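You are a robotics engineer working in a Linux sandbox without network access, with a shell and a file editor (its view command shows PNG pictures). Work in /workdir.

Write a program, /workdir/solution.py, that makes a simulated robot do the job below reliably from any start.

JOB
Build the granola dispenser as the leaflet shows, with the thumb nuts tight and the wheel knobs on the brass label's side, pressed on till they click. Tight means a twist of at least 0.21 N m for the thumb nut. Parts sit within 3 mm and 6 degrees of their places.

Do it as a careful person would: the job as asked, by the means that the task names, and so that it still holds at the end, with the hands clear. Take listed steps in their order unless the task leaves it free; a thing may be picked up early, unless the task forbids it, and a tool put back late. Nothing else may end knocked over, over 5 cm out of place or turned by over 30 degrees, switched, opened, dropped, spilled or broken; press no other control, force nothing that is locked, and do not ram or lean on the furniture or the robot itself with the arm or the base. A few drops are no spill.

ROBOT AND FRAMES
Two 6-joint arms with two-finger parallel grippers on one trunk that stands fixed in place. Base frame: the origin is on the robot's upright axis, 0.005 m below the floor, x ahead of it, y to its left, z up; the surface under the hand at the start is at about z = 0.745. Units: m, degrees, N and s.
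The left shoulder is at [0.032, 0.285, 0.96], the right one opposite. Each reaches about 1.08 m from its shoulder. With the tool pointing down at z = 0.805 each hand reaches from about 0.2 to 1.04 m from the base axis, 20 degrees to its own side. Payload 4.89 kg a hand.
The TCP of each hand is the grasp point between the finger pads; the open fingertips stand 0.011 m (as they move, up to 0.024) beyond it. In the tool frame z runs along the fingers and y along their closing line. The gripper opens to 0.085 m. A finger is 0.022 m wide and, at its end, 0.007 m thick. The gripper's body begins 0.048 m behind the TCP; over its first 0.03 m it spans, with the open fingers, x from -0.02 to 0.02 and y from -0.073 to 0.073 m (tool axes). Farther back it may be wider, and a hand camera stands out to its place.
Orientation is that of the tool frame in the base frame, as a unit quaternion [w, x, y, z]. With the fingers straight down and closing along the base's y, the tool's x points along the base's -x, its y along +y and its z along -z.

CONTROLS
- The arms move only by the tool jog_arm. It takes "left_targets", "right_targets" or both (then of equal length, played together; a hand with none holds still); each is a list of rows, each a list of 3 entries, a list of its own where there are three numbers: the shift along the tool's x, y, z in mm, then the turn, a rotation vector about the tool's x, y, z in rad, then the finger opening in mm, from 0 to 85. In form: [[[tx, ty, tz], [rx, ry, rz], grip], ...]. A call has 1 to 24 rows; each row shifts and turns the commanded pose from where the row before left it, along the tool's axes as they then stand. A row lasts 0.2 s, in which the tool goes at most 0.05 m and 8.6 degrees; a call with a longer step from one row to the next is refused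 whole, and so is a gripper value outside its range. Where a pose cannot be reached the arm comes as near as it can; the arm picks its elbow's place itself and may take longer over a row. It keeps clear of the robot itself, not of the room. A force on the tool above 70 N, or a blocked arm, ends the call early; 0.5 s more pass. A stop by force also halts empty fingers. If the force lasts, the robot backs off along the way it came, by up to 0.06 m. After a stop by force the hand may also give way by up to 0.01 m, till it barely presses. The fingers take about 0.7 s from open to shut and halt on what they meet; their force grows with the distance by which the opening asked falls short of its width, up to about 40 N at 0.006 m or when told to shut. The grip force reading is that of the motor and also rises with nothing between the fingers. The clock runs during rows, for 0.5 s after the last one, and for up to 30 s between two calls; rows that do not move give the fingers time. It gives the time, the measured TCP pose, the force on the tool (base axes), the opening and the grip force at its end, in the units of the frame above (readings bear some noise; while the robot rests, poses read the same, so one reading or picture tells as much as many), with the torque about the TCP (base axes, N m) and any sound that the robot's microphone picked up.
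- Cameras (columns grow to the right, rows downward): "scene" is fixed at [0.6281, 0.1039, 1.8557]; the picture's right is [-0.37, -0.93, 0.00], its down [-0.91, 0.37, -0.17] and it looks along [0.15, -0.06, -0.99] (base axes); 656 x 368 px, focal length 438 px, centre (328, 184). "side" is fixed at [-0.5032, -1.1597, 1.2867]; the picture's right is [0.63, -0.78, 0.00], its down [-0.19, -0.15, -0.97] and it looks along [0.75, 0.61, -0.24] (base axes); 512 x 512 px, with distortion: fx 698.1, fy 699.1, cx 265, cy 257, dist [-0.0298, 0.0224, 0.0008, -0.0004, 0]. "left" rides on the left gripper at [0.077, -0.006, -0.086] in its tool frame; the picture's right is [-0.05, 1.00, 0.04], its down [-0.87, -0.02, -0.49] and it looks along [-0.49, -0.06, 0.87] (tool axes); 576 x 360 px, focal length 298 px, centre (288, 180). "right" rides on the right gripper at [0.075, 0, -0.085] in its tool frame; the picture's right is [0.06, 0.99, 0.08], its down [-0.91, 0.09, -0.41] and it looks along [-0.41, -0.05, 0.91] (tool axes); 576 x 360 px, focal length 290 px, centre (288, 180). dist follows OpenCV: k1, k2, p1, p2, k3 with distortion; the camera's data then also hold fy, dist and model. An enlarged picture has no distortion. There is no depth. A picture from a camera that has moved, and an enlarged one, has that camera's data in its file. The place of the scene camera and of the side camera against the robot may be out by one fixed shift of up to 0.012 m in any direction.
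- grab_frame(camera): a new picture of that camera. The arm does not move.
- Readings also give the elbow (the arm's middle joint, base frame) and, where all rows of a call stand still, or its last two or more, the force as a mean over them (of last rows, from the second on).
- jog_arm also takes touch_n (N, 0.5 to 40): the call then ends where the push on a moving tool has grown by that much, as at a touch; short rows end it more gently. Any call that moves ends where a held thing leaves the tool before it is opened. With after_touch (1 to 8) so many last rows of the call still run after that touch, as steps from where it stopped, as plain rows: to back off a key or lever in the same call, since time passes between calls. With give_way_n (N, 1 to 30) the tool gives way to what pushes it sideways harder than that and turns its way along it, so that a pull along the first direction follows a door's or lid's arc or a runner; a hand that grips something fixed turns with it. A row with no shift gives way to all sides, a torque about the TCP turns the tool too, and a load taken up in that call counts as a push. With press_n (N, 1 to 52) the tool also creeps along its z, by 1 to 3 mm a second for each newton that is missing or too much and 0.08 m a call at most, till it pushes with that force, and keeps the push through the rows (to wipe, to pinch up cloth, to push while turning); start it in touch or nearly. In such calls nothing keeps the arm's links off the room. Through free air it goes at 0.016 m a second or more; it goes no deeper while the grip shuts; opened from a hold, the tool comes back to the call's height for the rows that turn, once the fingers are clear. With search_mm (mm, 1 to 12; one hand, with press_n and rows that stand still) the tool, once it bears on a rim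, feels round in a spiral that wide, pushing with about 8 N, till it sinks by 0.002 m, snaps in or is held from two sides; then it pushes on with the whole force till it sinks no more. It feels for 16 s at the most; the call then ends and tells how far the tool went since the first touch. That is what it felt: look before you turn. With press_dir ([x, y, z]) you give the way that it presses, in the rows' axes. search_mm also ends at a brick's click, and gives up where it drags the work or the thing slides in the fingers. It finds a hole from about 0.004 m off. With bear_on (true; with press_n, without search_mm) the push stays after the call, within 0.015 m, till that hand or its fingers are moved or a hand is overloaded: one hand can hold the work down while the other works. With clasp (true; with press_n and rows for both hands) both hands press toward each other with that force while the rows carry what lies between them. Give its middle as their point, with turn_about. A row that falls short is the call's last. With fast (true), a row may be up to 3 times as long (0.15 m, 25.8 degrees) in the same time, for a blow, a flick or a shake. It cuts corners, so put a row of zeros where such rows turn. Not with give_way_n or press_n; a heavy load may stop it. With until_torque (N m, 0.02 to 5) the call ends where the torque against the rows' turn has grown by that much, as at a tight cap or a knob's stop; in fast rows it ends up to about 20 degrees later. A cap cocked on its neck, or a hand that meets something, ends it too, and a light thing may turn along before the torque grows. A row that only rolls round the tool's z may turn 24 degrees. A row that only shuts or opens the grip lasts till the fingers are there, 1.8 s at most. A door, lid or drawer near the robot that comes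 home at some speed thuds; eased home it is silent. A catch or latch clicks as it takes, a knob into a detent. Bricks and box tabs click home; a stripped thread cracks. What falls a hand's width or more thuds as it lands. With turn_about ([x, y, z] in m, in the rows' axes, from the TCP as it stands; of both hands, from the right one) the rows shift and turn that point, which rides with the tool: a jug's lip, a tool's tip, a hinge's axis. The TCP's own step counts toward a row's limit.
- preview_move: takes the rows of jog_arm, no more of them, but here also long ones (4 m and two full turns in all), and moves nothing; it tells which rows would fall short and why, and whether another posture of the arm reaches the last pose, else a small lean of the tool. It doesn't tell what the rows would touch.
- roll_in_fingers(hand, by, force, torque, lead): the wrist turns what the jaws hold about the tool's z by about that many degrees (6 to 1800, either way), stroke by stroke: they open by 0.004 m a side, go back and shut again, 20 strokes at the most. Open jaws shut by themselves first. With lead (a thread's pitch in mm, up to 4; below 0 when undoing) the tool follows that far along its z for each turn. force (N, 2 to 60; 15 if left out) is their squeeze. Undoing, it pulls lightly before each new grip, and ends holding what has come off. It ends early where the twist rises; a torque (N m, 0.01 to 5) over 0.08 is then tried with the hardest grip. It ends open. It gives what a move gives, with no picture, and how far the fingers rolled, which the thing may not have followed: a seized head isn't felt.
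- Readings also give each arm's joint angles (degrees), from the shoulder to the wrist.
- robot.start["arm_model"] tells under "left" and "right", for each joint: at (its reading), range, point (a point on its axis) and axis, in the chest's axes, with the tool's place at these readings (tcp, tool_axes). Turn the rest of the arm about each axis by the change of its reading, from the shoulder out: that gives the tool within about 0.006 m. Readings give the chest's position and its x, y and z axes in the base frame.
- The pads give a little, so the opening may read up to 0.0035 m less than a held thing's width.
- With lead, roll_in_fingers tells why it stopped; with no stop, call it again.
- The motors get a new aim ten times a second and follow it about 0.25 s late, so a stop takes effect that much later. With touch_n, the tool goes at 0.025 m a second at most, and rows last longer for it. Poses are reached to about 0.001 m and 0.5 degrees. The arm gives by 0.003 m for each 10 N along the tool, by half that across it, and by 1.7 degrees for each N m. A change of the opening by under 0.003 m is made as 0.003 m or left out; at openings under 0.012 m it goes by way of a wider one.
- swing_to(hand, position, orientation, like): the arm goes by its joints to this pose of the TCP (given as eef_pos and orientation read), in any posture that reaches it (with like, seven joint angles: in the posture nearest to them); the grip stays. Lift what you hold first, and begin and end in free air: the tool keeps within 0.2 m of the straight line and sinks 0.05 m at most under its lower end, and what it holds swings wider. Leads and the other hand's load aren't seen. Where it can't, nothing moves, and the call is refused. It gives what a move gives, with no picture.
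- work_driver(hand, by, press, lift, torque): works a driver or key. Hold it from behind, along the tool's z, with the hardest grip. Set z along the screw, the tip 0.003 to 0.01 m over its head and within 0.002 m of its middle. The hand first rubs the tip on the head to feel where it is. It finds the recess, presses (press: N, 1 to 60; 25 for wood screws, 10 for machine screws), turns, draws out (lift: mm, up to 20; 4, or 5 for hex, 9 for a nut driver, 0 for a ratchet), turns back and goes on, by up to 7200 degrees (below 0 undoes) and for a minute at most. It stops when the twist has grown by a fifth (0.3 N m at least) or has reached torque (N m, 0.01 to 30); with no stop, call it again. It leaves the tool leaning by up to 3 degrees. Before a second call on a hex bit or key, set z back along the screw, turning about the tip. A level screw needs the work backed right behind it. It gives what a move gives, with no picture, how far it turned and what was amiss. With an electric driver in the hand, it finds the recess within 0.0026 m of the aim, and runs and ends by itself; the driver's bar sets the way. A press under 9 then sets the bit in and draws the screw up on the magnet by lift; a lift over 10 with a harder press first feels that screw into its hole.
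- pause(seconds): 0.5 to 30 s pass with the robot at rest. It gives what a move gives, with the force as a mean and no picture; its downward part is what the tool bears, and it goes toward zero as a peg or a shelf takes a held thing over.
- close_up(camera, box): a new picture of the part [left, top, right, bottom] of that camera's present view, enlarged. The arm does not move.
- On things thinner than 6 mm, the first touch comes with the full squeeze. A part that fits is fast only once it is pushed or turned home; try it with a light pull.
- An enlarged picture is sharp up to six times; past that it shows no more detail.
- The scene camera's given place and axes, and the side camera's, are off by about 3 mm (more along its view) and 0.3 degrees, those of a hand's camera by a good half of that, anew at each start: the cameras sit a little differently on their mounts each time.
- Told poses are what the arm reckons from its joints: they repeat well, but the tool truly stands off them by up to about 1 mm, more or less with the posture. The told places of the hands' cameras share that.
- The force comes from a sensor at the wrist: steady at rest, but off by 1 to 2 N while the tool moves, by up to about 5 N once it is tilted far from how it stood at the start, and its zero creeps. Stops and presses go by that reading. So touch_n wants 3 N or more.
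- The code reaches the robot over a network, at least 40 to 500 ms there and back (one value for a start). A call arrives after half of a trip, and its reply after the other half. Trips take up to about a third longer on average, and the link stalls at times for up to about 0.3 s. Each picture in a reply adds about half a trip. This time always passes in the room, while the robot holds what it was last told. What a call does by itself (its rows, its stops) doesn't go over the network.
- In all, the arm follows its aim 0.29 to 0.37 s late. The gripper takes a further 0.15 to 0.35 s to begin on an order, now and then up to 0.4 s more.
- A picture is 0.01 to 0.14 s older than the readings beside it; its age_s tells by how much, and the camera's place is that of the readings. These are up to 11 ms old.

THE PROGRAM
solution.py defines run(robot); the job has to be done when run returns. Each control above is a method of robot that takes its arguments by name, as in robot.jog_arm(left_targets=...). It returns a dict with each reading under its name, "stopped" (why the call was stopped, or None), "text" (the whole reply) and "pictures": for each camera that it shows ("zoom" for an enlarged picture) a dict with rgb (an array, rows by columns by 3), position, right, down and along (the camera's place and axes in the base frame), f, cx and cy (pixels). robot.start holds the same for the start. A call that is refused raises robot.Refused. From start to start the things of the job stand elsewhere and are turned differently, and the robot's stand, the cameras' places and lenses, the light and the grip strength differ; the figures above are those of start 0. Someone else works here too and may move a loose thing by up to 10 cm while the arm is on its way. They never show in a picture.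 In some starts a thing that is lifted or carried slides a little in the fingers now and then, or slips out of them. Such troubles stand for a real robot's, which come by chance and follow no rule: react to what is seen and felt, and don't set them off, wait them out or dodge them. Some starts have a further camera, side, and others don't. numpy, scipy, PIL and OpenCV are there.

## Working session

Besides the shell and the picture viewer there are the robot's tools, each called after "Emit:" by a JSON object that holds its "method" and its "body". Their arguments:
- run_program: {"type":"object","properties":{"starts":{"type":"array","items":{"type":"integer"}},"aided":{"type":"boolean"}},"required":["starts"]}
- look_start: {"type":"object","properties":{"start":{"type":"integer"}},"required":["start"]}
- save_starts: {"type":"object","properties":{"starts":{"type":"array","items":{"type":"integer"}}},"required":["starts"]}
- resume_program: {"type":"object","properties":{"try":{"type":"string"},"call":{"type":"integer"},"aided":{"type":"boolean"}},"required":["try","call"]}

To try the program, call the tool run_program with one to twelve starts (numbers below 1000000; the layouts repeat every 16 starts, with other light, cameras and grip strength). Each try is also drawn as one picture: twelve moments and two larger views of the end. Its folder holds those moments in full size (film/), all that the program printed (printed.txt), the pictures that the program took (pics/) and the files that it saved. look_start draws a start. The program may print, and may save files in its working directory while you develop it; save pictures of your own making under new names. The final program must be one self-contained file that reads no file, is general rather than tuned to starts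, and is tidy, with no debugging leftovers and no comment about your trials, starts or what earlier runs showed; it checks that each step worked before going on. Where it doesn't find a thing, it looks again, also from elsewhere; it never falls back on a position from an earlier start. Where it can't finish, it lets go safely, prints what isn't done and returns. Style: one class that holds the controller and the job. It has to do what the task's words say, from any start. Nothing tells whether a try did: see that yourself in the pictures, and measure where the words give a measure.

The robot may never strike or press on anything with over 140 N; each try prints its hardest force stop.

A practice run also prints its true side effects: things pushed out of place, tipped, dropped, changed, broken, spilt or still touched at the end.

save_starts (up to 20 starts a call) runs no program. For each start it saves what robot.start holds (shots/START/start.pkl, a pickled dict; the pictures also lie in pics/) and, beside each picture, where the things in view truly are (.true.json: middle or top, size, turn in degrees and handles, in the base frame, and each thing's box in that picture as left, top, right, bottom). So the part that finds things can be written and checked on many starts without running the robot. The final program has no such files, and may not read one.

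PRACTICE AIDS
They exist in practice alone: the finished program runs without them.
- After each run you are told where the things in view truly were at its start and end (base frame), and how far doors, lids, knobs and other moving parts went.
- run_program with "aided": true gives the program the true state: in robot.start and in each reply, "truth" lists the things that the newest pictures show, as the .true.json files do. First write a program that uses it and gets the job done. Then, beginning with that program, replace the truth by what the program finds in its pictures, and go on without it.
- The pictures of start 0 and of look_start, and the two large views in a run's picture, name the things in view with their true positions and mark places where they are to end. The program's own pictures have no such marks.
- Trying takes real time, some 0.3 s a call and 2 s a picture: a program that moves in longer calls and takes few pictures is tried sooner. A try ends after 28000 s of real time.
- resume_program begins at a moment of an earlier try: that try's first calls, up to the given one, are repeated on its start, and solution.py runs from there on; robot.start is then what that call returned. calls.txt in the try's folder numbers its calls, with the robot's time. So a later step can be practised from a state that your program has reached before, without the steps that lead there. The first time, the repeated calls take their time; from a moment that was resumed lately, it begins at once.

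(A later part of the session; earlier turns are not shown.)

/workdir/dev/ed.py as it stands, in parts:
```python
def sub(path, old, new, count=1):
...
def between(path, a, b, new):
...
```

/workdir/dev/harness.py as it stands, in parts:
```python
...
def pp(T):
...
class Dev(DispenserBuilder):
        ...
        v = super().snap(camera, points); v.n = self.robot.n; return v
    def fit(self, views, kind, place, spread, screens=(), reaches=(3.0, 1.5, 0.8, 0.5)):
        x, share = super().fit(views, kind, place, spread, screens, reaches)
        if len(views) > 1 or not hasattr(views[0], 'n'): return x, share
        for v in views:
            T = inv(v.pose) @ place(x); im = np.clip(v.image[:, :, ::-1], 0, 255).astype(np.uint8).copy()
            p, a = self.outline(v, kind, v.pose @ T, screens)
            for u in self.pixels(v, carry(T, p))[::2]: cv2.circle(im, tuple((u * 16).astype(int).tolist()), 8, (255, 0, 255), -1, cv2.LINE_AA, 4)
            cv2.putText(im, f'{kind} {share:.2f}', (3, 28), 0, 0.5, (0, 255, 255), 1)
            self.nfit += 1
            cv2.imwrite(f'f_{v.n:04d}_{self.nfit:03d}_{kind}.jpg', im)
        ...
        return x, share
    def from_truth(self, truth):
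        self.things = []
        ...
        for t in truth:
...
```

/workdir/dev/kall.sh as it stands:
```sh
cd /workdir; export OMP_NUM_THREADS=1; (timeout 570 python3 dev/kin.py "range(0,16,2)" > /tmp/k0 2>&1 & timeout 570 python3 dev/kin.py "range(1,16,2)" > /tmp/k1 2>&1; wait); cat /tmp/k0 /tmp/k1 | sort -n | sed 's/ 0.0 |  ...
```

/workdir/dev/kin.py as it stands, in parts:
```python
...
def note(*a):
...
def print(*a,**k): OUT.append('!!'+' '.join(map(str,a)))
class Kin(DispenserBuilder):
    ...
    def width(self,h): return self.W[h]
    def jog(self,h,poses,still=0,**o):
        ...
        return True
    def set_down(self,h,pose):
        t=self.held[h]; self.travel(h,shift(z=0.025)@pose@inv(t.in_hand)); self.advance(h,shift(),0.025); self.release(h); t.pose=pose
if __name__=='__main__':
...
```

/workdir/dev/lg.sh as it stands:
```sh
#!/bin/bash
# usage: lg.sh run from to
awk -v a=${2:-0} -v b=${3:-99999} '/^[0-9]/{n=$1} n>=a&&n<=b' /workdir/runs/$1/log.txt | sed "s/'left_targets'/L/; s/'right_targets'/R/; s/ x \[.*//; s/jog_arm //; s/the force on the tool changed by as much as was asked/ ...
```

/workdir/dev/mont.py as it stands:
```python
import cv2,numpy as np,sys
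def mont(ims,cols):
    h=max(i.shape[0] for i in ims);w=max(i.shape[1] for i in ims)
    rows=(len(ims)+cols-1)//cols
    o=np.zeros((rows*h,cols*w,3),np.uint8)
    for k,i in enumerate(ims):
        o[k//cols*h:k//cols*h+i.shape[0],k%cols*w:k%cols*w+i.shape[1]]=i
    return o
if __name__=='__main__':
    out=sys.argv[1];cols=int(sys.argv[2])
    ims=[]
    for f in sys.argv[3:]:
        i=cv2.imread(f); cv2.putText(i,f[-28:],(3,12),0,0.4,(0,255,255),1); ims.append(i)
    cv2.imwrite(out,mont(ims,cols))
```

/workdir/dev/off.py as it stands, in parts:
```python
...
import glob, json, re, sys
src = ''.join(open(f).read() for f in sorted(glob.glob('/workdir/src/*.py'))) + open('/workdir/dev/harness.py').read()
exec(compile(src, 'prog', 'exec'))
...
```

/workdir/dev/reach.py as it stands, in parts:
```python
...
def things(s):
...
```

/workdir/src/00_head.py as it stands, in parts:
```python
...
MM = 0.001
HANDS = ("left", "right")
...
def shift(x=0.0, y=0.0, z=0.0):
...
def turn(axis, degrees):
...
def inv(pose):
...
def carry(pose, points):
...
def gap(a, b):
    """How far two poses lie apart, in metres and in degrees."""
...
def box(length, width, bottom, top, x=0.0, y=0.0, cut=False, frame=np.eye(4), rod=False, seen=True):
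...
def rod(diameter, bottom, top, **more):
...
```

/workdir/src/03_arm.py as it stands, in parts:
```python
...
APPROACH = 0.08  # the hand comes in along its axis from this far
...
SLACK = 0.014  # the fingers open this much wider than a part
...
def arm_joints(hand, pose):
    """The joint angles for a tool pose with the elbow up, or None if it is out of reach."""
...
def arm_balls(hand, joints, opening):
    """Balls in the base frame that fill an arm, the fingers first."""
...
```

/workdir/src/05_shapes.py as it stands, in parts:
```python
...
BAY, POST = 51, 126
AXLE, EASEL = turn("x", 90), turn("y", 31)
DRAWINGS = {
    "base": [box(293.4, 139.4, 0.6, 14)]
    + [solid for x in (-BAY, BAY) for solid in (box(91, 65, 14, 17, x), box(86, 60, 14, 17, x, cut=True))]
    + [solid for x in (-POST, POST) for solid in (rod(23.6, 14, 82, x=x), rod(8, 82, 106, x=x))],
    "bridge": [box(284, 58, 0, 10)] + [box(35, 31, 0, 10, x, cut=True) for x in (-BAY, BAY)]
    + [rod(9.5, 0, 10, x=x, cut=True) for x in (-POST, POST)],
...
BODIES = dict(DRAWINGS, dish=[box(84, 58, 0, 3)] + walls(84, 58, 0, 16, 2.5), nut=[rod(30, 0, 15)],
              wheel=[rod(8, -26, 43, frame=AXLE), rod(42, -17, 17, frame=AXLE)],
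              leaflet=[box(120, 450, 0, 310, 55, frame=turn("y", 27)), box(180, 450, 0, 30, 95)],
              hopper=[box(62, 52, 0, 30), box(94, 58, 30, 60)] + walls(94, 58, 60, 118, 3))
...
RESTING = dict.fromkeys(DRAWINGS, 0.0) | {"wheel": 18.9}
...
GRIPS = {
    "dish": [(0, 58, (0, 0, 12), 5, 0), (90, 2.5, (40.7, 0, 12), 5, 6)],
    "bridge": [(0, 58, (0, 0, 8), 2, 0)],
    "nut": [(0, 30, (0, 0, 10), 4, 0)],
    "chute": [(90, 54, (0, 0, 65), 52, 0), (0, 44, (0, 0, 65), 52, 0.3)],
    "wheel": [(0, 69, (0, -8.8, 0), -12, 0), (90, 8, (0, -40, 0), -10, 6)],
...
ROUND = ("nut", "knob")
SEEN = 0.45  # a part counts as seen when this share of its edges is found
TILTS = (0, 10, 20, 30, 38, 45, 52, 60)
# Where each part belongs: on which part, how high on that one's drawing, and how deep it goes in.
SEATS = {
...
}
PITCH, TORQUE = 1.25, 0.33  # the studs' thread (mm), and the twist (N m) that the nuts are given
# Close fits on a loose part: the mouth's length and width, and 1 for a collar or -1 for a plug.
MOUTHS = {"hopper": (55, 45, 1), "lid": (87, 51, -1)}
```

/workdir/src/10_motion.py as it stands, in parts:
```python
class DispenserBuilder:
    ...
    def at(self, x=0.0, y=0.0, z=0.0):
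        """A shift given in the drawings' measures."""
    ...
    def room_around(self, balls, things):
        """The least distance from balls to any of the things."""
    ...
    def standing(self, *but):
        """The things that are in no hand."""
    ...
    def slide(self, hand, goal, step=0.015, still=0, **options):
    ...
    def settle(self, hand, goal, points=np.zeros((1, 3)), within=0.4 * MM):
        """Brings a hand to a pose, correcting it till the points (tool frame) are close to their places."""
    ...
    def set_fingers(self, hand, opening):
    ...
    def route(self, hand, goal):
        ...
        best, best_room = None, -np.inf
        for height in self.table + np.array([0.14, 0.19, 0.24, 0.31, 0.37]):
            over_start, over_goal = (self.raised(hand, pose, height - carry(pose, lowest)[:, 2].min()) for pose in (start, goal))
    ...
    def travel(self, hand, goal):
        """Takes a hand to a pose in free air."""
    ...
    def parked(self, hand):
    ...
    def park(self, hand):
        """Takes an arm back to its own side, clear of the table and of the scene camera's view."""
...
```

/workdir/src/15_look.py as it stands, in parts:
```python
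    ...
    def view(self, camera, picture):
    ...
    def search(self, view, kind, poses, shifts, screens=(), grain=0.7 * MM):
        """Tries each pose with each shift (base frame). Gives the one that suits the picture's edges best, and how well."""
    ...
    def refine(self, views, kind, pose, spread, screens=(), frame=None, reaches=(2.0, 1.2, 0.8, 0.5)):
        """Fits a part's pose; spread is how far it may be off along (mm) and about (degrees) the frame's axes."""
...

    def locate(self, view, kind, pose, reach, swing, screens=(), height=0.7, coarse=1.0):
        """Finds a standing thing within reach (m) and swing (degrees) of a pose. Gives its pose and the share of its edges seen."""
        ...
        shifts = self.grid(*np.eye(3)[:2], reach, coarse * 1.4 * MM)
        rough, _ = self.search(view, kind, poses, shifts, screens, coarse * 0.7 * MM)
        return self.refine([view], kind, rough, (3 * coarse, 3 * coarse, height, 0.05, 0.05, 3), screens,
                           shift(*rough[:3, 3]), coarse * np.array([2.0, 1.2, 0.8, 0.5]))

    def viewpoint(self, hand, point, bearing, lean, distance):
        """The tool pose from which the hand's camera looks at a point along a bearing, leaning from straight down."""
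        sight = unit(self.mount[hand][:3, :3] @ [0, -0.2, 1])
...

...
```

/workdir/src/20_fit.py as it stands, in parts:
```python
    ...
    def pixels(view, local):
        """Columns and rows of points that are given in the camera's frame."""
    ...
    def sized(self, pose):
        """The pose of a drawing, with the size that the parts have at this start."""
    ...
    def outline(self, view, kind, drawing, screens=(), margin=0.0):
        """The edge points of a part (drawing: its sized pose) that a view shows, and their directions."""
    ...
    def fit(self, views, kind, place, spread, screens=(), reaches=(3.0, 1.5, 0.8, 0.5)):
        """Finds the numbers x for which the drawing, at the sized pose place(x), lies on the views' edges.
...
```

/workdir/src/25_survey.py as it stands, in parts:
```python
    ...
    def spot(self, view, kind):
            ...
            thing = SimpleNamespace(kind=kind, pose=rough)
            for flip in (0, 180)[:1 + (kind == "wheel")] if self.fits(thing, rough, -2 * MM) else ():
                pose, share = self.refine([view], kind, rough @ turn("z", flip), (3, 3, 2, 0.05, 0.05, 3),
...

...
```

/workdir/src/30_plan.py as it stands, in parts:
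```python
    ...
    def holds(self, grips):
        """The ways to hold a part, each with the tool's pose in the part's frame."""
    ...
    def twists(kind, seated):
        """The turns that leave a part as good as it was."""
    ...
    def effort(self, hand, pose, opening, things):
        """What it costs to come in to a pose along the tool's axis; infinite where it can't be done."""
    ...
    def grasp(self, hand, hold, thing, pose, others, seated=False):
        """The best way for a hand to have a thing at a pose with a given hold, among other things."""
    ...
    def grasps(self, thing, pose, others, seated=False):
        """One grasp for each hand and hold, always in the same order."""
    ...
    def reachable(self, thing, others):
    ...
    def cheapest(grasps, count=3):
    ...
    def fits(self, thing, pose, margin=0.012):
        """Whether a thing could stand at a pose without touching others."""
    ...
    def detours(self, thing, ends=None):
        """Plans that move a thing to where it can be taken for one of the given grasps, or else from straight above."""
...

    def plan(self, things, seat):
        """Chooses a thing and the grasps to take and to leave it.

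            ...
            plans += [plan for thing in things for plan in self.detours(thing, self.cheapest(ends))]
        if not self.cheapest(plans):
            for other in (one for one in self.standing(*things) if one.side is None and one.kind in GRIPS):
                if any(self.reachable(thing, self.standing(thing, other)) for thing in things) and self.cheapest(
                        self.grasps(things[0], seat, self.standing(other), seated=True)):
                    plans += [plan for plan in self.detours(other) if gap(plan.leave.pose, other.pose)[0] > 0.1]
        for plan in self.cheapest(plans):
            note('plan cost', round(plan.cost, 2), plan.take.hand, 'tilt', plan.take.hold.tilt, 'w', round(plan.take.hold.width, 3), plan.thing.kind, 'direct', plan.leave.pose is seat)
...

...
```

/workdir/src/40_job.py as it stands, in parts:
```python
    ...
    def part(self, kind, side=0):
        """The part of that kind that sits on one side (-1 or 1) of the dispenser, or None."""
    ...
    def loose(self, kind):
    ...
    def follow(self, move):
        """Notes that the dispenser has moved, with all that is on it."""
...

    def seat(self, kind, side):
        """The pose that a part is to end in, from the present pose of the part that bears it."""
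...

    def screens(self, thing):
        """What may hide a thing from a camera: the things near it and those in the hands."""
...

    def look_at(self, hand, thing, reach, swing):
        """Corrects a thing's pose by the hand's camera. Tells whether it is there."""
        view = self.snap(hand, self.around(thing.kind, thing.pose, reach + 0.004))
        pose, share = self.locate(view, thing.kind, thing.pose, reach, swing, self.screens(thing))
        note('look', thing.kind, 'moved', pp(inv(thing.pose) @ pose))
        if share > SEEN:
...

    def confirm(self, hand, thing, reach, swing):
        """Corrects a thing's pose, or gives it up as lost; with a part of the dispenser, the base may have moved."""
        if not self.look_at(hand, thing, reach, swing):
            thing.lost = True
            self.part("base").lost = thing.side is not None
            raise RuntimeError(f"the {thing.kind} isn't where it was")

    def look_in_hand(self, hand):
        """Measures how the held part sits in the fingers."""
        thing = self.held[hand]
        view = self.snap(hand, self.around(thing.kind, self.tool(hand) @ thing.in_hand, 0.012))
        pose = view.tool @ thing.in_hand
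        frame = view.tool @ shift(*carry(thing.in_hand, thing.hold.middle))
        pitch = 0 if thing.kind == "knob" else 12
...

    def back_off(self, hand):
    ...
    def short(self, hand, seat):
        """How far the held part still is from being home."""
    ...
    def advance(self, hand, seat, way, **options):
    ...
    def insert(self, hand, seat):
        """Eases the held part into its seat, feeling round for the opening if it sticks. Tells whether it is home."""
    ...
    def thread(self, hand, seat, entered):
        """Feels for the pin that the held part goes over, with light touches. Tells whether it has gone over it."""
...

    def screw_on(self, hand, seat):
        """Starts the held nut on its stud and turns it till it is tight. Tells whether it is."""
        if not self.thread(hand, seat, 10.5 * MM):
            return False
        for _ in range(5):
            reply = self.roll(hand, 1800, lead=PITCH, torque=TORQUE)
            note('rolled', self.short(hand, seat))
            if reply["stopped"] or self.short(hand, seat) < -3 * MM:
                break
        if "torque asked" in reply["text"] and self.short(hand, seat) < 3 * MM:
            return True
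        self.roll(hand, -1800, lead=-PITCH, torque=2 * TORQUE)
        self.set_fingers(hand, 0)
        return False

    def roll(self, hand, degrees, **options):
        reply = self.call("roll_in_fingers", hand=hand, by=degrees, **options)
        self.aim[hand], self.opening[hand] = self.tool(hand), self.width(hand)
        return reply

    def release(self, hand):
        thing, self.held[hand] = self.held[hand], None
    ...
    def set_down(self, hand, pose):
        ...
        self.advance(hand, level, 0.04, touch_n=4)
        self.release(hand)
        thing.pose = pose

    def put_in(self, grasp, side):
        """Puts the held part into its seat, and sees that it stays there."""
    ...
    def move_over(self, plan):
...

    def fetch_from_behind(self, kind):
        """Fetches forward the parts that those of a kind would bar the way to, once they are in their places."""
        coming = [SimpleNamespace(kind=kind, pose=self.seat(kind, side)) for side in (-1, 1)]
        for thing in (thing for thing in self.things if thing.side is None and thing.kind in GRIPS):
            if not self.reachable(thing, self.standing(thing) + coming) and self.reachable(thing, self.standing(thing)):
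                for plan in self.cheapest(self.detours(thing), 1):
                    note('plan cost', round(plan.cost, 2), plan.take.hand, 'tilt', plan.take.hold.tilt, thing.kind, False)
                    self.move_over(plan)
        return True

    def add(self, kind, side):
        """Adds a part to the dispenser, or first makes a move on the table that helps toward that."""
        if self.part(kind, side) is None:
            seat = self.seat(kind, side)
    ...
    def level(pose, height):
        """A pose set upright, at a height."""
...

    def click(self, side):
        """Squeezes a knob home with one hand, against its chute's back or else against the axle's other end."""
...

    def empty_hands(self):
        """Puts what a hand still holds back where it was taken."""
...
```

```bash
cd /workdir && grep -B4 -A32 "lid slipped" runs/022_start2/log.txt | grep -v "close_up\|travel miss" | sed "s/'left_targets'/L/; s/'right_targets'/R/; s/ x \[.*//; s/jog_arm //" | cut -c1-330 | head -18; echo; grep -h "in hand change" runs/022_start*/log.txt | awk '{gsub(/[\[\]]/,""); if ($5*$5+$7*$7>4 || $10*$10>2) print}' | head -40; grep -c "in hand change" runs/022_start*/log.txt | tr '\n' ' '
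```

```text
   # look lid moved [0.2 -0.1 0.2 | 0.00 -0.00 -0.04]
449 {L: 2} 1180.7 l [0.707, 0.4715, 0.7809] F[0.5, -0.1, -0.6] M[0.02, 0.03, -0.02] w0.0387 g49.0 
   # width 0.0387 0.03863241767583339
450 {L: 15} 1184.1 l [0.7647, 0.4189, 0.9759] F[-0.3, -0.1, -0.8] M[0.0, -0.04, 0.01] w0.0 g35.7 heard: thud | stopped in row 9 (left hand): the held thing left the tool; the commanded pose is now the measured one
   # Trying again: the lid slipped out of the fingers.
451 {L: 23} 1189.6 l [0.2699, 0.7405, 1.0793] F[0.5, 0.2, -0.5] M[0.0, 0.05, -0.01] w0.0 g36.4 
452 grab_frame {'camera': 'scene'}  taken
   # spot lid 0.51
   # plan cost 4.97 left tilt 20 w 0.039 lid direct True
468 {L: 21} 1203.0 l [0.7106, 0.4999, 0.8559] F[0.4, -0.3, -0.5] M[0.03, 0.03, -0.01] w0.0528 g0.0 
   # fit lid [469] share 0.94 [720.6 463.1 743.6 | 0.00 0.00 11.21]
   # look lid moved [10.8 -2.3 0.1 | 0.00 0.00 12.27]
470 {L: 3} 1205.2 l [0.716, 0.484, 0.8237] F[-0.1, 0.2, -0.2] M[-0.02, -0.02, 0.0] w0.0528 g0.0 
471 {L: 11, 'touch_n': 5} 1208.3 l [0.7193, 0.4691, 0.7806] F[0.0, -0.2, -0.2] M[0.03, 0.0, 0.01] w0.0528 g0.1 
   # fit lid [472] share 0.68 [720.8 463.1 743.9 | 0.00 0.00 11.18]
   # look lid moved [0.2 -0.1 0.2 | 0.00 -0.00 -0.03]
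473 {L: 2} 1210.7 l [0.7193, 0.4692, 0.7807] F[0.1, 0.0, -0.1] M[0.01, 0.04, 0.01] w0.0387 g49.8 
   # width 0.0387 0.03863241767583339

   # in hand change -0.1 0.0 -0.1 | 0.07 1.73 -0.52
   # in hand change 0.1 0.1 3.3 | -0.13 -0.61 0.28
   # in hand change 0.5 -0.0 3.3 | 0.10 -0.01 0.00
   # in hand change 0.6 0.0 2.1 | 0.34 0.09 0.10
   # in hand change 0.7 0.0 -1.8 | 0.02 -1.70 -0.19
   # in hand change 0.4 0.1 -0.3 | -0.13 1.61 -0.16
   # in hand change 0.5 0.1 0.1 | -0.24 1.62 0.08
runs/022_start0/log.txt:3 runs/022_start1/log.txt:16 runs/022_start12/log.txt:34 runs/022_start15/log.txt:6 runs/022_start2/log.txt:15 runs/022_start3/log.txt:3 runs/022_start4/log.txt:15 runs/022_start5/log.txt:15 runs/022_start6/log.txt:1 runs/022_start7/log.txt:3 runs/022_start8/log.txt:16 runs/022_start9/log.txt:3 
```

```bash
cd /workdir && python3 dev/mont.py v/a.png 3 runs/022_start4/f_0431*.jpg runs/022_start2/f_0340*.jpg runs/022_start8/f_0360*.jpg $(ls runs/022_start8/f_*wheel.jpg | sed -n '3p;4p;5p'); W=150 dev/lg.sh 022_start4 425 455 | grep -v "close_up scene\|travel miss" | head -30
```

```text
425 {R: 24} 1256.2 r [0.7163, -0.0212, 0.8943] F[0.1, 0.2, 1.6] M[-0.11, 0.2, -0.02] w0.056 g45.7 
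426 {R: 3} 1257.8 r [0.7158, -0.0215, 0.8708] F[0.5, 0.5, 2.0] M[-0.17, 0.28, -0.03] w0.056 g45.8 
427 {R: 17, touch_n: 4} 1261.4 r [0.7154, -0.0212, 0.8461] F[0.4, 0.0, 2.5] M[-0.1, 0.1, -0.01] w0.056 g45.8 stopped in row 14: TOUCH (line)
428 {R: 2} 1263.2 r [0.7154, -0.0213, 0.8462] F[0.2, -0.1, 2.4] M[-0.09, 0.21, -0.01] w0.0699 g0.1 
429 {R: 8} 1265.7 r [0.6778, -0.0352, 0.9149] F[0.4, 0.6, 1.7] M[-0.16, 0.19, -0.05] w0.0699 g0.0 
   # plan cost 2.94 right tilt -30 hopper False
430 {R: 15} 1270.9 r [0.9882, -0.1827, 0.9149] F[0.6, 0.6, 2.5] M[-0.08, 0.27, -0.08] w0.0699 g0.1 
431 close_up right, box: [112, 0, 480, 229]}  1.57 times; it has an f, cx and cy of its own
   # fit hopper [431] share 0.16 [1038.6 -193.9 736.1 | -0.00 -0.00 -6.53]
   # look hopper moved [6.9 -6.5 0.1 | 0.00 -0.00 -1.74]
   # Trying again: the hopper isnt where it was.
432 {R: 24} 1277.3 r [0.5305, -0.7799, 1.1] F[1.2, 0.4, 1.2] M[-0.02, 0.18, -0.05] w0.0699 g0.2 
433 {R: 14} 1281.1 r [0.2707, -0.7395, 1.0811] F[1.1, 0.5, 1.2] M[-0.06, 0.14, 0.0] w0.0699 g0.0 
434 grab_frame scene}  taken
   # spot hopper 0.51
   # STEP fetch_from_behind (hopper,) True 1281.1 cpu 91
   # checkpoint 448 fetch_from_behind (hopper,)
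   # plan cost 2.78 right tilt -20 w 0.056 hopper direct True
449 {R: 24} 1295.3 r [0.7207, -0.3056, 0.98] F[0.8, 0.8, 2.2] M[-0.11, 0.2, -0.04] w0.0699 g0.0 
450 {R: 10} 1298.3 r [0.692, -0.0299, 0.9205] F[0.6, -0.5, 1.9] M[0.03, 0.18, 0.02] w0.0699 g0.0 
451 close_up right, box: [115, 16, 474, 240]}  1.60 times; it has an f, cx and cy of its own
   # fit hopper [451] share 0.96 [719.7 -19.5 736.4 | 0.00 0.00 19.65]
   # look hopper moved [-0.1 0.6 0.4 | 0.00 0.00 -0.35]
452 {R: 3} 1300.5 r [0.7022, -0.0256, 0.8875] F[0.9, 0.2, 2.0] M[-0.07, 0.23, -0.01] w0.0699 g0.1 
453 {R: 10, touch_n: 5} 1303.4 r [0.7172, -0.0204, 0.8454] F[0.6, 0.2, 2.2] M[-0.09, 0.19, -0.01] w0.0699 g0.0 
454 close_up right, box: [41, 27, 537, 337]}  1.16 times; it has an f, cx and cy of its own
   # fit hopper [454] share 0.86 [719.9 -19.7 736.2 | -0.00 0.01 19.59]
   # look hopper moved [0.1 -0.3 -0.2 | -0.00 0.01 -0.06]
455 {R: 2} 1306.6 r [0.7171, -0.0204, 0.8455] F[0.6, 0.1, 2.2] M[-0.09, 0.2, -0.01] w0.056 g45.7 
   # width 0.056 0.05584057483193291
```

View /workdir/v/a.png

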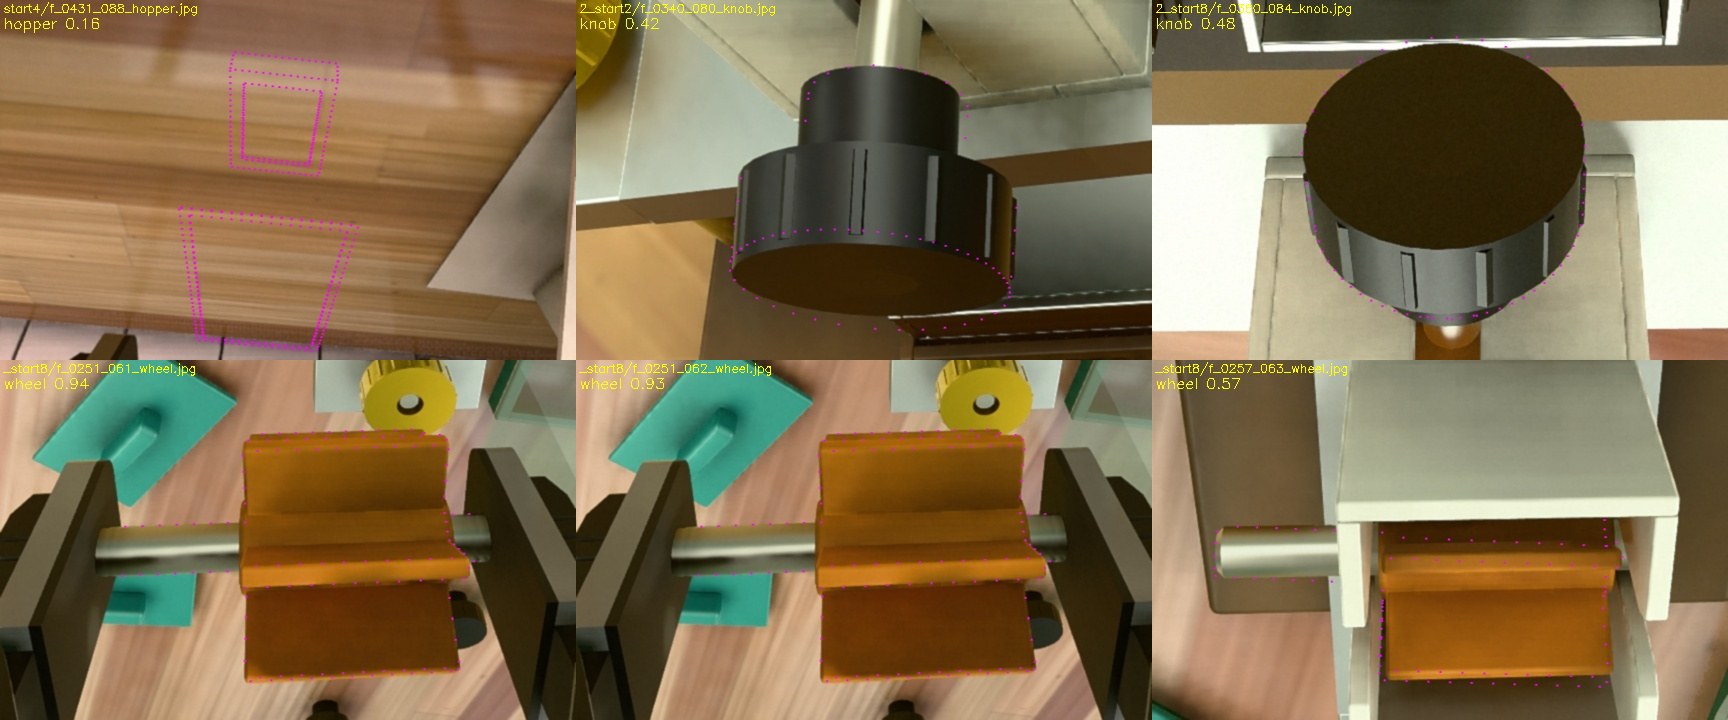

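```bash
cd /workdir && python3 - <<'EOF'
import sys; sys.path.insert(0,'dev')
from ed import *
between('src/05_shapes.py','    "base": [box(293.4','    "bridge": [box(284','''    "base": [box(292.5, 138.3, 2, 14.8), box(280, 80, 10, 16, seen=False)]
    + [solid for x in (-BAY, BAY) for solid in (box(90.8, 65, 16, 19.5, x), box(85.6, 59.6, 16, 19.5, x, cut=True))]
    + [solid for x in (-POST, POST) for solid in (rod(23.6, 16, 83.4, x=x), rod(7.8, 83.4, 106, x=x))],
''')
between('src/05_shapes.py','# Where each part belongs','PITCH, TORQUE','''# Where each part belongs: on which part, how high over the table, and how deep it goes in.
SEATS = {
    "dish": ("base", 16, 3.5), "bridge": ("base", 83.8, 25), "nut": ("bridge", 93.8, 15), "chute": ("bridge", 71.6, 22),
    "wheel": ("chute", 119.2, 50), "knob": ("chute", 119.2, 12), "hopper": ("chute", 136, 12), "lid": ("hopper", 247.5, 6.5),
}
''')
sub('src/25_survey.py','''            for flip in (0, 180)[:1 + (kind == "wheel")] if self.fits(thing, rough, -2 * MM) else ():''','''            clear = self.fits(thing, rough, -2 * MM) and all(gap(one.pose, rough)[0] > 0.02 for one in self.standing())
            for flip in (0, 180)[:1 + (kind == "wheel")] if clear else ():''')
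between('src/15_look.py','        rough, _ = self.search(view, kind, poses, shifts, screens, coarse * 0.7 * MM)','    def viewpoint','''        rough, _ = self.search(view, kind, poses, shifts, screens, coarse * 0.7 * MM)
        spread, reaches = (3 * coarse, 3 * coarse, height, 0.05, 0.05, 3), coarse * np.array([2.0, 1.2, 0.8, 0.5])
        return max((self.refine([view], kind, start, spread, screens, shift(*start[:3, 3]), reaches) for start in (rough, pose)),
                   key=lambda fit: fit[1])

''')
sub('src/10_motion.py','[0.14, 0.19, 0.24, 0.31, 0.37]','[0.04, 0.07, 0.11, 0.15, 0.19, 0.24, 0.31, 0.37][3 * (load is None):]')
between('src/40_job.py','    def seat(self','    def screens','''    def height(self, kind, mounted):
        return self.table + self.scale * MM * (SEATS[kind][1] if mounted and kind in SEATS else RESTING[kind])

    def seat(self, kind, side):
        """The pose that a part is to end in, from the present pose of the part that bears it."""
        bearer = self.part(SEATS[kind][0], side)
        pose = bearer.pose @ shift(z=self.height(kind, True) - self.height(bearer.kind, True))
        if pose[:3, 1] @ self.part("base").pose[:3, 1] < 0:
            pose = pose @ turn("z", 180)
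        if kind == "knob":
            return pose @ AXLE @ self.at(z=31)
        return pose @ self.at({"dish": BAY, "chute": BAY, "nut": POST}.get(kind, 0) * side)

''')
sub('src/40_job.py','''        pose, share = self.locate(view, thing.kind, thing.pose, reach, swing, self.screens(thing))
        note('look\'''','''        expected = shift(z=self.height(thing.kind, thing.side is not None) - thing.pose[2, 3]) @ thing.pose
        pose, share = self.locate(view, thing.kind, expected, reach, swing, self.screens(thing))
        note('look\'''')
EOF
cat > /tmp/x.py <<'EOF'
__name__='x'; exec(open('/workdir/dev/kin.py').read()); print=builtins.print
k=Kin(7); t=max(k.loose('lid'),key=lambda t:t.pose[0,3])
print(pp(k.things[-1].pose))
for h in HANDS:
    for hold in k.holds(GRIPS['lid']):
        for tw in k.twists('lid',False):
            P=t.pose@tw@hold.pose; js=[arm_joints(h,P@shift(z=-b)) for b in (0,.035,.08)]
            if any(j is None for j in js): continue
            o=min(hold.width+SLACK,.085)
            w=sorted((min(k.room_around(arm_balls(h,j,o),[x]) for j in js),x.kind) for x in k.things if x is not t)[:2]
            print('  ',h,hold.tilt,round(hold.width,3),js[0].astype(int),['%.4f %s'%x for x in w],'%.1f'%k.effort(h,P,o,k.things))
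EOF
python3 /tmp/x.py
```

```text
[942.5 485.3 748.2 | 0.00 0.00 14.62]
   left -20 0.011 [  3  73  31 123  83 -19] ['-0.0076 hopper', '0.0211 leaflet'] inf
   left 20 0.011 [  3  73  31 123  83 160] ['0.0130 hopper', '0.0211 leaflet'] inf
   left -30 0.011 [  2  69  45 142  79 -18] ['-0.0051 hopper', '0.0235 leaflet'] inf
   left 30 0.011 [  2  69  45 142  79 161] ['0.0019 hopper', '0.0235 leaflet'] inf
   left 38 0.011 [  1  68  52 156  76 162] ['-0.0043 hopper', '0.0111 base'] inf
   left -38 0.011 [  1  68  52 156  76 -17] ['-0.0028 hopper', '0.0111 base'] inf
   left 45 0.011 [  1  68  56 167  74 163] ['-0.0155 base', '-0.0149 hopper'] inf
   left -45 0.011 [  1  68  56 167  74 -16] ['-0.0155 base', '-0.0149 hopper'] inf
   left -52 0.011 [  0  70  58 178  71 -14] ['-0.0293 base', '-0.0224 hopper'] inf
   left 52 0.011 [  0  70  58 178  71 165] ['-0.0293 base', '-0.0224 hopper'] inf
   left -60 0.011 [  0  73  58 189  69 -12] ['-0.0377 base', '-0.0255 hopper'] inf
   left 60 0.011 [  0  73  58 189  69 167] ['-0.0377 base', '-0.0255 hopper'] inf
```

```bash
cd /workdir && cat > dev/shares.py <<'EOF'
import sys,re,glob,collections
D=collections.defaultdict(list)
for f in sorted(glob.glob(f'/workdir/runs/{sys.argv[1]}*/log.txt')):
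    L=open(f).read().split('\n'); st=re.search(r'start(\d+)',f)[1]
    for i,l in enumerate(L[:-3]):
        m=re.search(r'fit (\w+) \[(\d+)\] share (\S+) \[\S+ \S+ (\S+)',l)
        if not m: continue
        if 'look' in L[i+1]:
            nxt=' '.join(L[i+2:i+6])
            tag='placed' if 'result' in L[i+2] else 'bearer' if 'in hand' in nxt else 'lost' if 'Trying' in nxt else 'look'
        elif 'in hand' in L[i+1]: tag='hand'
        else: continue
        D[m[1],tag].append((float(m[3]),st,m[2]))
for k in sorted(D):
    v=sorted(D[k],reverse=k[1]=='lost'); print(*k,len(v),'med',v[len(v)//2][0],' '.join('%.2f(%s:%s)'%x for x in v[:4]))
EOF
python3 dev/shares.py 022
```

```text
base bearer 66 med 0.68 0.50(15:87) 0.52(15:54) 0.53(1:80) 0.54(2:58)
base look 18 med 0.61 0.49(0:47) 0.49(4:46) 0.50(1:46) 0.50(2:49)
base lost 10 med 0.38 0.44(9:51) 0.41(3:99) 0.41(3:153) 0.40(4:58)
bridge bearer 32 med 0.8 0.65(4:297) 0.66(1:706) 0.67(4:263) 0.68(1:664)
bridge hand 10 med 0.95 0.88(0:142) 0.89(2:99) 0.90(15:105) 0.92(5:122)
bridge look 28 med 0.89 0.61(5:134) 0.68(1:165) 0.69(0:138) 0.70(0:135)
bridge lost 20 med 0.39 0.45(7:120) 0.45(3:331) 0.45(3:210) 0.44(7:196)
bridge placed 6 med 0.89 0.77(5:129) 0.78(1:163) 0.80(4:175) 0.89(2:108)
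chute bearer 16 med 0.84 0.73(5:288) 0.77(5:452) 0.78(2:231) 0.79(2:267)
chute hand 9 med 0.88 0.85(5:229) 0.86(2:217) 0.86(8:231) 0.87(4:298)
chute look 29 med 0.89 0.81(5:221) 0.83(4:277) 0.83(5:224) 0.84(2:191)
chute placed 9 med 0.82 0.49(5:237) 0.75(2:207) 0.80(4:304) 0.81(8:219)
dish hand 56 med 0.85 0.55(12:198) 0.59(6:58) 0.62(12:189) 0.64(4:113)
dish look 94 med 0.84 0.47(4:106) 0.52(0:59) 0.54(12:51) 0.58(12:312)
dish lost 17 med 0.06 0.87(12:253) 0.35(9:143) 0.31(4:85) 0.30(0:76)
dish placed 20 med 0.83 0.68(3:69) 0.73(4:154) 0.75(2:89) 0.77(15:96)
hopper bearer 8 med 0.93 0.69(5:515) 0.89(5:476) 0.90(8:483) 0.91(4:551)
hopper hand 8 med 0.85 0.74(4:496) 0.78(8:428) 0.83(4:458) 0.85(2:434)
hopper look 24 med 0.88 0.71(2:430) 0.77(4:423) 0.80(5:449) 0.82(2:427)
hopper lost 7 med 0.09 0.22(5:426) 0.19(8:401) 0.16(4:431) 0.09(4:468)
hopper placed 8 med 0.85 0.75(5:424) 0.80(4:504) 0.81(8:439) 0.83(4:466)
knob hand 8 med 0.93 0.87(4:400) 0.90(4:348) 0.91(5:308) 0.93(5:378)
knob look 16 med 0.95 0.84(4:340) 0.91(4:343) 0.93(2:279) 0.93(4:392)
knob lost 6 med 0.14 0.90(5:346) 0.42(2:340) 0.17(2:301) 0.14(5:326)
knob placed 7 med 0.58 0.47(2:292) 0.48(8:360) 0.53(4:409) 0.58(4:359)
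lid hand 8 med 0.78 0.58(5:516) 0.64(8:484) 0.66(5:477) 0.70(4:513)
lid look 19 med 0.79 0.55(5:472) 0.62(8:516) 0.65(8:480) 0.68(2:472)
lid lost 4 med 0.1 0.68(2:448) 0.17(5:490) 0.10(4:523) 0.03(8:494)
lid placed 8 med 0.86 0.80(8:492) 0.83(5:488) 0.86(4:563) 0.86(5:527)
nut hand 23 med 0.96 0.94(15:177) 0.95(8:193) 0.96(1:258) 0.96(1:296)
nut look 44 med 0.93 0.86(1:178) 0.87(1:251) 0.87(8:189) 0.88(1:181)
nut lost 6 med 0.01 0.06(2:139) 0.02(1:217) 0.01(5:165) 0.01(15:153)
nut placed 10 med 0.97 0.86(4:255) 0.93(5:161) 0.95(8:204) 0.96(15:189)
wheel bearer 8 med 0.77 0.56(2:283) 0.57(2:328) 0.68(8:351) 0.77(4:347)
wheel hand 8 med 0.87 0.78(2:232) 0.81(4:331) 0.83(2:268) 0.85(5:247)
wheel look 16 med 0.88 0.50(5:243) 0.79(2:225) 0.81(2:263) 0.85(5:240)
wheel lost 3 med 0.05 0.05(5:255) 0.05(2:240) 0.00(8:259)
wheel placed 8 med 0.86 0.57(8:257) 0.75(2:274) 0.81(4:321) 0.81(8:290)
```

```bash
cd /workdir && python3 - <<'EOF'
import sys; sys.path.insert(0,'dev')
from ed import *
between('src/15_look.py','        spread, reaches = (3 * coarse','    def viewpoint','''
        def best(*starts):
            return max((self.refine([view], kind, start, (3 * coarse, 3 * coarse, height, 0.05, 0.05, 3), screens,
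                                    shift(*start[:3, 3]), coarse * np.array([2.0, 1.2, 0.8, 0.5])) for start in starts),
                       key=lambda fit: fit[1])

        pose, share = best(rough, pose)
        if share < 0.7:  # one edge of a thin wall may have been taken for the other
            pose, share = best(pose, *(pose @ turn("z", way) @ shift(2.5 * MM) @ turn("z", -way) for way in (0, 90, 180, 270)))
        return pose, share

''')
sub('src/05_shapes.py','SEEN = 0.45','SEEN = 0.36')
between('src/40_job.py','    def confirm(','    def look_in_hand','''    def confirm(self, hand, thing, reach, swing):
        """Corrects a thing's pose, or gives it up as lost. A part that bears others tells where the dispenser is."""
        before = thing.pose
        if not self.look_at(hand, thing, reach, swing):
            thing.lost = True
            self.part("base").lost = thing.side is not None
            raise RuntimeError(f"the {thing.kind} isn't where it was")
        if thing.side is not None and thing.kind in [seat[0] for seat in SEATS.values()]:
            seen = thing.pose
            self.follow(self.level(seen, 0) @ inv(self.level(before, 0)))
            thing.pose = seen

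''')
between('src/40_job.py','    def screw_on(','    def roll(','''    def screw_on(self, hand, seat):
        """Starts the held nut on its stud and turns it till it is tight. Tells whether it is; one that jams is taken off."""
        if not self.thread(hand, seat, 10.5 * MM):
            return False
        rolled = 0
        while rolled < RUN_DOWN[1]:
            reply = self.roll(hand, 1800, lead=PITCH, torque=TORQUE)
            rolled += abs(reply["fingers rolled"])
            note('rolled', self.short(hand, seat), int(rolled))
            if "torque asked" in reply["text"] and rolled > RUN_DOWN[0]:
                return True
            if reply["stopped"]:
                break
        for _ in range(4):
            if self.roll(hand, -1800, lead=-PITCH, torque=2 * TORQUE)["stopped"]:
                break
        self.set_fingers(hand, 0)
        return False

''')
sub('src/05_shapes.py','# Close fits on','RUN_DOWN = (1300, 5000)  # a nut that runs down its stud properly turns by so many degrees\n# Close fits on')
between('src/40_job.py','    def release(','    def put_in(','''    def release(self, hand, pose):
        """Leaves the held part at the pose that it rests in."""
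        thing, self.held[hand] = self.held[hand], None
        thing.pose = pose
        self.set_fingers(hand, thing.hold.width + SLACK)
        self.back_off(hand)

    def set_down(self, hand, pose):
        """Sets the held part on the table."""
        self.travel(hand, shift(z=0.025) @ pose @ inv(self.held[hand].in_hand))
        self.advance(hand, np.eye(4), 0.04, touch_n=4)
        self.release(hand, pose)

''')
sub('src/40_job.py','''        self.release(hand)
        self.confirm(hand, thing, 0.004, 3)
''','''        self.release(hand, seat @ grasp.twist)
        if thing.kind != "knob":  # a knob is proved by its click
            self.confirm(hand, thing, 0.006, 3)
''')
between('src/40_job.py','    def fetch_from_behind(','    def add(','''    def fetch_from_behind(self, kind):
        """Fetches forward the parts that those of a kind would bar the way to, once they are in their places."""
        coming = [SimpleNamespace(kind=kind, pose=self.seat(kind, side)) for side in (-1, 1)]
        fixed = [thing for thing in self.things if thing.side is not None or thing.kind == "leaflet"]
        for thing in self.standing(*fixed) * 2:
            others = self.standing(thing)
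            if not self.reachable(thing, others + coming) and (self.reachable(thing, others) or not self.reachable(thing, fixed + coming)):
                for plan in self.cheapest(self.detours(thing), 1) or self.cheapest(self.clearings([thing]), 1):
                    note('plan cost', round(plan.cost, 2), plan.take.hand, 'tilt', plan.take.hold.tilt, 'w', 0, plan.thing.kind, 'direct', False)
                    self.move_over(plan)
        return True

''')
between('src/30_plan.py','''        if not self.cheapest(plans):
''','        for plan in self.cheapest(plans):','''        if not self.cheapest(plans):
            plans = self.clearings(things, seat)
''')
sub('src/30_plan.py','''    def plan(self, things, seat):''','''    def clearings(self, things, seat=None):
        """Plans that move away another thing, which bars the way to one of the things or to their seat."""
        for other in (one for one in self.standing(*things) if one.side is None and one.kind in GRIPS):
            if any(self.reachable(thing, self.standing(thing, other)) for thing in things) and (
                    seat is None or self.cheapest(self.grasps(things[0], seat, self.standing(other), seated=True))):
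                yield from (plan for plan in self.detours(other) if gap(plan.leave.pose, other.pose)[0] > 0.1)

    def plan(self, things, seat):''')
between('src/40_job.py','    def click(','    def empty_hands','''    def squeeze(self, side, grip):
        """Presses a knob toward its chute between the fingers of one hand."""
        middle, things = self.seat("wheel", side), self.standing(self.part("knob", side), self.part("wheel", side))
        hand, hold = min(itertools.product(HANDS, self.holds([grip])),
                         key=lambda one: self.parked(one[0]) + self.effort(one[0], middle @ one[1].pose, 0.085, things))
        self.park(self.other(hand))
        self.opening[hand] = 0.085
        self.travel(hand, middle @ hold.pose @ shift(z=-APPROACH))
        self.confirm(hand, self.part("chute", side), 0.008, 3)
        goal = self.seat("wheel", side) @ hold.pose
        self.settle(hand, goal @ shift(z=-0.04))
        if not self.slide(hand, goal, 0.004, touch_n=4)["stopped"]:
            self.opening[hand] = 0.055
            self.jog(hand, [], still=5)
            note('squeeze', self.width(hand), hold.width, self.snaps)
            self.set_fingers(hand, 0.085)
        self.back_off(hand)

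    def fit_knob(self, kind, side):
        """Adds a knob and squeezes it till it clicks: against its chute's back, or else against the axle's other end."""
        if self.part(kind, side) is None:
            self.snaps = 0
            if not self.add(kind, side):
                return False
        for grip in GRIPS["click"]:
            if not self.snaps:
                self.squeeze(side, grip)
        if not self.snaps:
            self.part(kind, side).lost = True
            raise RuntimeError("the knob doesn't click")
        return True

''')
sub('dev/harness.py','''    def from_truth(''','''    def locate(self, view, kind, pose, reach, swing, screens=(), **k):
        out = super().locate(view, kind, pose, reach, swing, screens, **k)
        if hasattr(view, 'n'):
            pickle.dump((view.n, kind, pose, reach, swing, [(next(i for i, s in enumerate([*DRAWINGS.values(), *BODIES.values()]) if s is sh), P) for sh, P in screens], k, view.pose, [P for _, P in view.screens], [self.width(h) for h in HANDS], out), open('looks.pkl', 'ab'))
            self.show(view, kind, out[0], out[1], screens)
        return out
    def look_in_hand(self, hand):
        self.verbose = True
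        try: super().look_in_hand(hand)
        finally: self.verbose = False
    def show(self, v, kind, pose, share, screens):
        T = inv(v.pose) @ self.sized(pose); im = np.clip(v.image[:, :, ::-1], 0, 255).astype(np.uint8).copy()
        p, a = self.outline(v, kind, v.pose @ T, screens)
        for u in self.pixels(v, carry(T, p))[::2]: cv2.circle(im, tuple((u * 16).astype(int).tolist()), 12, (255, 0, 255), -1, cv2.LINE_AA, 4)
        cv2.putText(im, f'{kind} {share:.2f}', (3, 28), 0, 0.5, (0, 255, 255), 1)
        self.nfit += 1
        cv2.imwrite(f'f_{v.n:04d}_{self.nfit:03d}_{kind}.jpg', im)
        note('fit', kind, [v.n], 'share %.2f' % share, pp(pose))
    def from_truth(''')
between('dev/harness.py','    def fit(self','    def locate(','''    verbose = False
    def refine(self, views, kind, pose, spread, screens=(), *a, **k):
        out = super().refine(views, kind, pose, spread, screens, *a, **k)
        if self.verbose or kind == 'pads': self.show(views[0], kind, *out, screens)
        return out
''')
sub('dev/kin.py',"    def set_down(self,h,pose):\n        t=self.held[h]; self.travel(h,shift(z=0.025)@pose@inv(t.in_hand)); self.advance(h,shift(),0.025); self.release(h); t.pose=pose","    def set_down(self,h,pose):\n        t=self.held[h]; self.travel(h,shift(z=0.025)@pose@inv(t.in_hand)); self.advance(h,shift(),0.025); self.release(h,pose)")
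EOF
grep -n "fingers rolled" runs/022_start1/calls.txt | head -2; grep -rn "fingers.rolled" dev/*.py | head; bash dev/kall.sh
```

```text
0 |di r-10:1.6 r0:0.5 |br r0:0.4 |dr DRAW [105.5 10.8 0.00] 0.103>0.001 t0 |nu r0:2.5 l0:3.1 |ch r0:1.7 l-45:5.9 |wh l0:0.2 l0:0.3 |kn l60:3.4 r60:5.2 |ho r0:0.5 l-45:6.1 |li r-20:5.4 r-20:5.1 rows 1528 t 22
1 |di r-20:2.4 l-10:3.9S r0:2.1 |br r-10:0.7 |dr DRAW [-6.7 -32.9 10.00] 0.056>0.001 t-10 |nu l0:3.5 r0:2.8 |ch r-10:0.5 l-30:3.7 |wh l0:0.9 r0:2.0 |kn r60:2.9 r60:3.2 |ho l-38:4.2 r-45:8.3 |li r-20:3.4 l-30:5.0 rows 1768 t 26
2 |di l0:1.7 l0:0.8 |br l10:2.0 |dr DRAW [29.2 131.0 70.00] 0.193>0.000 t10 |nu l0:4.0 l-20:4.2S l0:1.8 |ch l0:0.5 l-30:1.8 |wh l0:0.2 l10:0.6 |kn l-45:3.3 l-45:4.0 |ho l0:0.5 r0:3.4S l0:1.5 |li l20:3.8 r-20:9.8S l-20:4.9 rows 1637 t 30
3 |di r-10:1.5 r-20:0.8 |br r-10:0.4 |dr DRAW [-150.0 0.0 0.00] 0.140>0.000 t-10 |nu r0:1.5 r-10:3.7S r0:1.6 |ch r-10:0.7 r0:0.7 |wh r0:0.2 r30:1.0 |kn r-45:3.4 r-45:3.4 |ho r-10:0.2 r-10:0.3 |li r20:3.6 l10:8.6S r20:4.7 rows 1453 t 25
4 |di r0:1.8 r0:0.7 |br r0:0.8 |dr |nu r0:3.5 l0:4.6S r0:2.9 |ch r0:0.3 l-20:3.7S r0:1.4 |wh r-20:0.9 r0:0.8 |kn r60:2.8 r60:2.8 |ma r-30:2.9S |ho r-10:1.0 r-10:0.8 |li r-20:3.4 r-30:6.6 rows 1649 t 30
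5 |di l-10:1.7 r-20:15.1S l10:2.1 |br l0:0.5 |dr DRAW [0.3 -33.5 0.00] 0.029>0.000 t0 |nu r0:2.8 l0:2.8 |ch l-10:0.5 r-20:3.4 |wh r0:0.8 l0:1.9 |kn l60:3.4 r60:4.0 |ho l-20:2.3 l-20:9.2S l0:0.6 |li l-30:4.1 r-20:4.3 rows 1851 t 28
6 |di l-20:5.1 r-20:2.1 |br r-30:1.7 |dr DRAW [184.8 -62.3 0.00] 0.192>0.000 t-30 |nu l0:3.2 l0:1.8 |ch l0:0.7 r0:1.6 |wh r0:0.6 l0:1.5 |kn l-45:3.5 r60:6.7 |ho l0:1.3 r-30:10.7S r-10:0.7 |li r-20:5.0 l10:5.2 rows 1703 t 25
7 |di l0:1.8 l-20:2.7 |br l0:0.6 |dr |nu l0:2.5 l0:1.8 |ch l0:0.4 r-38:3.7 |wh r0:1.7 l0:2.0 |kn l60:3.2 l38:4.0 |ma l0:2.2S l-20:7.2S |ho l-10:0.6 r-52:7.2S l0:1.8 |li l-20:3.6 l-20:3.8 rows 1569 t 26
8 |di l-10:2.0 r30:3.3 |br l0:1.8 |dr DRAW [0.0 0.0 -10.00] 0.017>0.000 t0 |nu l0:5.2S r0:3.2 l0:3.2 |ch l-10:0.5 r-20:1.9 |wh r0:0.9 l-10:2.1 |kn r60:4.2 r60:3.0 |ho l-20:2.3 r-20:4.0S l-10:1.8 |li l-20:3.8 r-20:5.2 rows 1932 t 30
9 |di l-20:1.9 r-10:3.7S l-20:1.9 |br l-10:0.5 |dr DRAW [146.7 -31.2 -0.00] 0.150>0.000 t-10 |nu l0:1.6 r0:4.4S l0:2.8 |ch l-10:0.7 l-10:0.9 |wh l0:0.4 l-30:9.4S l0:0.3 |kn l-45:3.5 l-45:3.5 |ho l0:0.3 l-10:0.5 |li l-10:3.7 l20:3.6 rows 1639 t 25
10 |di r-10:1.9 r0:0.7 |br r-10:0.8 |dr |nu l0:3.1 r0:3.1 |ch l-10:2.5 r-45:5.2 |wh r0:0.9 r10:0.8 |kn r60:3.0 r-45:4.0 |ma r-45:7.2S |ho r-20:1.5 l-30:3.2 |li l-20:3.8 l45:8.7 rows 1554 t 26
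11 |di l10:2.0 r0:2.1 |br r-20:1.3 |dr |nu l0:2.8 r0:2.9 |ma l-38:5.9S |ch l0:0.3 l-10:0.6 |wh l0:0.6 l0:0.7 |kn l60:2.8 l60:3.2 |ho l0:0.7 r-20:2.4 |li r-30:4.0 l-38:6.0 rows 1632 t 24
12 |di r0:1.3 r0:0.2 |br r10:0.5 |dr DRAW [-29.7 -4.2 0.00] 0.026>0.000 t0 |nu r0:1.9 r0:2.0 |ch r0:0.6 l-10:2.0 |wh r0:1.5 r45:1.6 |kn r60:3.3 r-45:3.9 |ma r-30:8.6S |ho r0:0.3 l-20:2.0 |li r-20:5.3 r30:4.8 rows 1458 t 24
13 |di l-10:1.5 l0:0.5 |br l-10:0.5 |dr DRAW [-129.1 39.5 -10.00] 0.160>0.006 t-10 |nu l0:2.2 r0:3.0 |ch l0:1.8 r-45:6.3 |wh l0:1.7 r-30:10.2S r0:0.4 |kn r60:3.3 l-45:4.6 |ho l0:0.4 r-20:2.0 |li l-20:5.3 r-20:5.3 rows 1781 t 24
14 |di l-10:3.2 r0:3.6S l-20:1.9 |br l-10:0.4 |dr DRAW [149.8 16.5 0.00] 0.144>0.000 t-10 |nu l0:1.6 r0:2.8 |ch r-20:1.2 l0:1.8 |wh l0:0.3 r0:2.1 |kn l60:4.7 l-45:3.5 |ho l0:0.2 r-30:11.1S r-20:1.2 |li r-30:4.2 l20:5.0 rows 1780 t 25
15 |di r0:1.8 r-20:1.4 |br r0:0.7 |dr |nu l0:2.7 r0:2.8 |ch l-10:1.5 r-38:4.9S r-30:2.4 |wh r0:0.8 l10:2.5 |kn l60:3.0 l60:3.3 |ho l-30:1.9 r-20:2.4 |li r-20:3.2 l-30:4.9 rows 1647 t 26
```

```bash
cd /workdir && cat > /tmp/t.py <<'EOF'
def run(robot):
    r = robot.roll_in_fingers(hand='left', by=20)
    print(list(r), r.get('fingers rolled'), r['stopped'])
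EOF
cp /tmp/t.py solution.py
```

```text
(no output)
```

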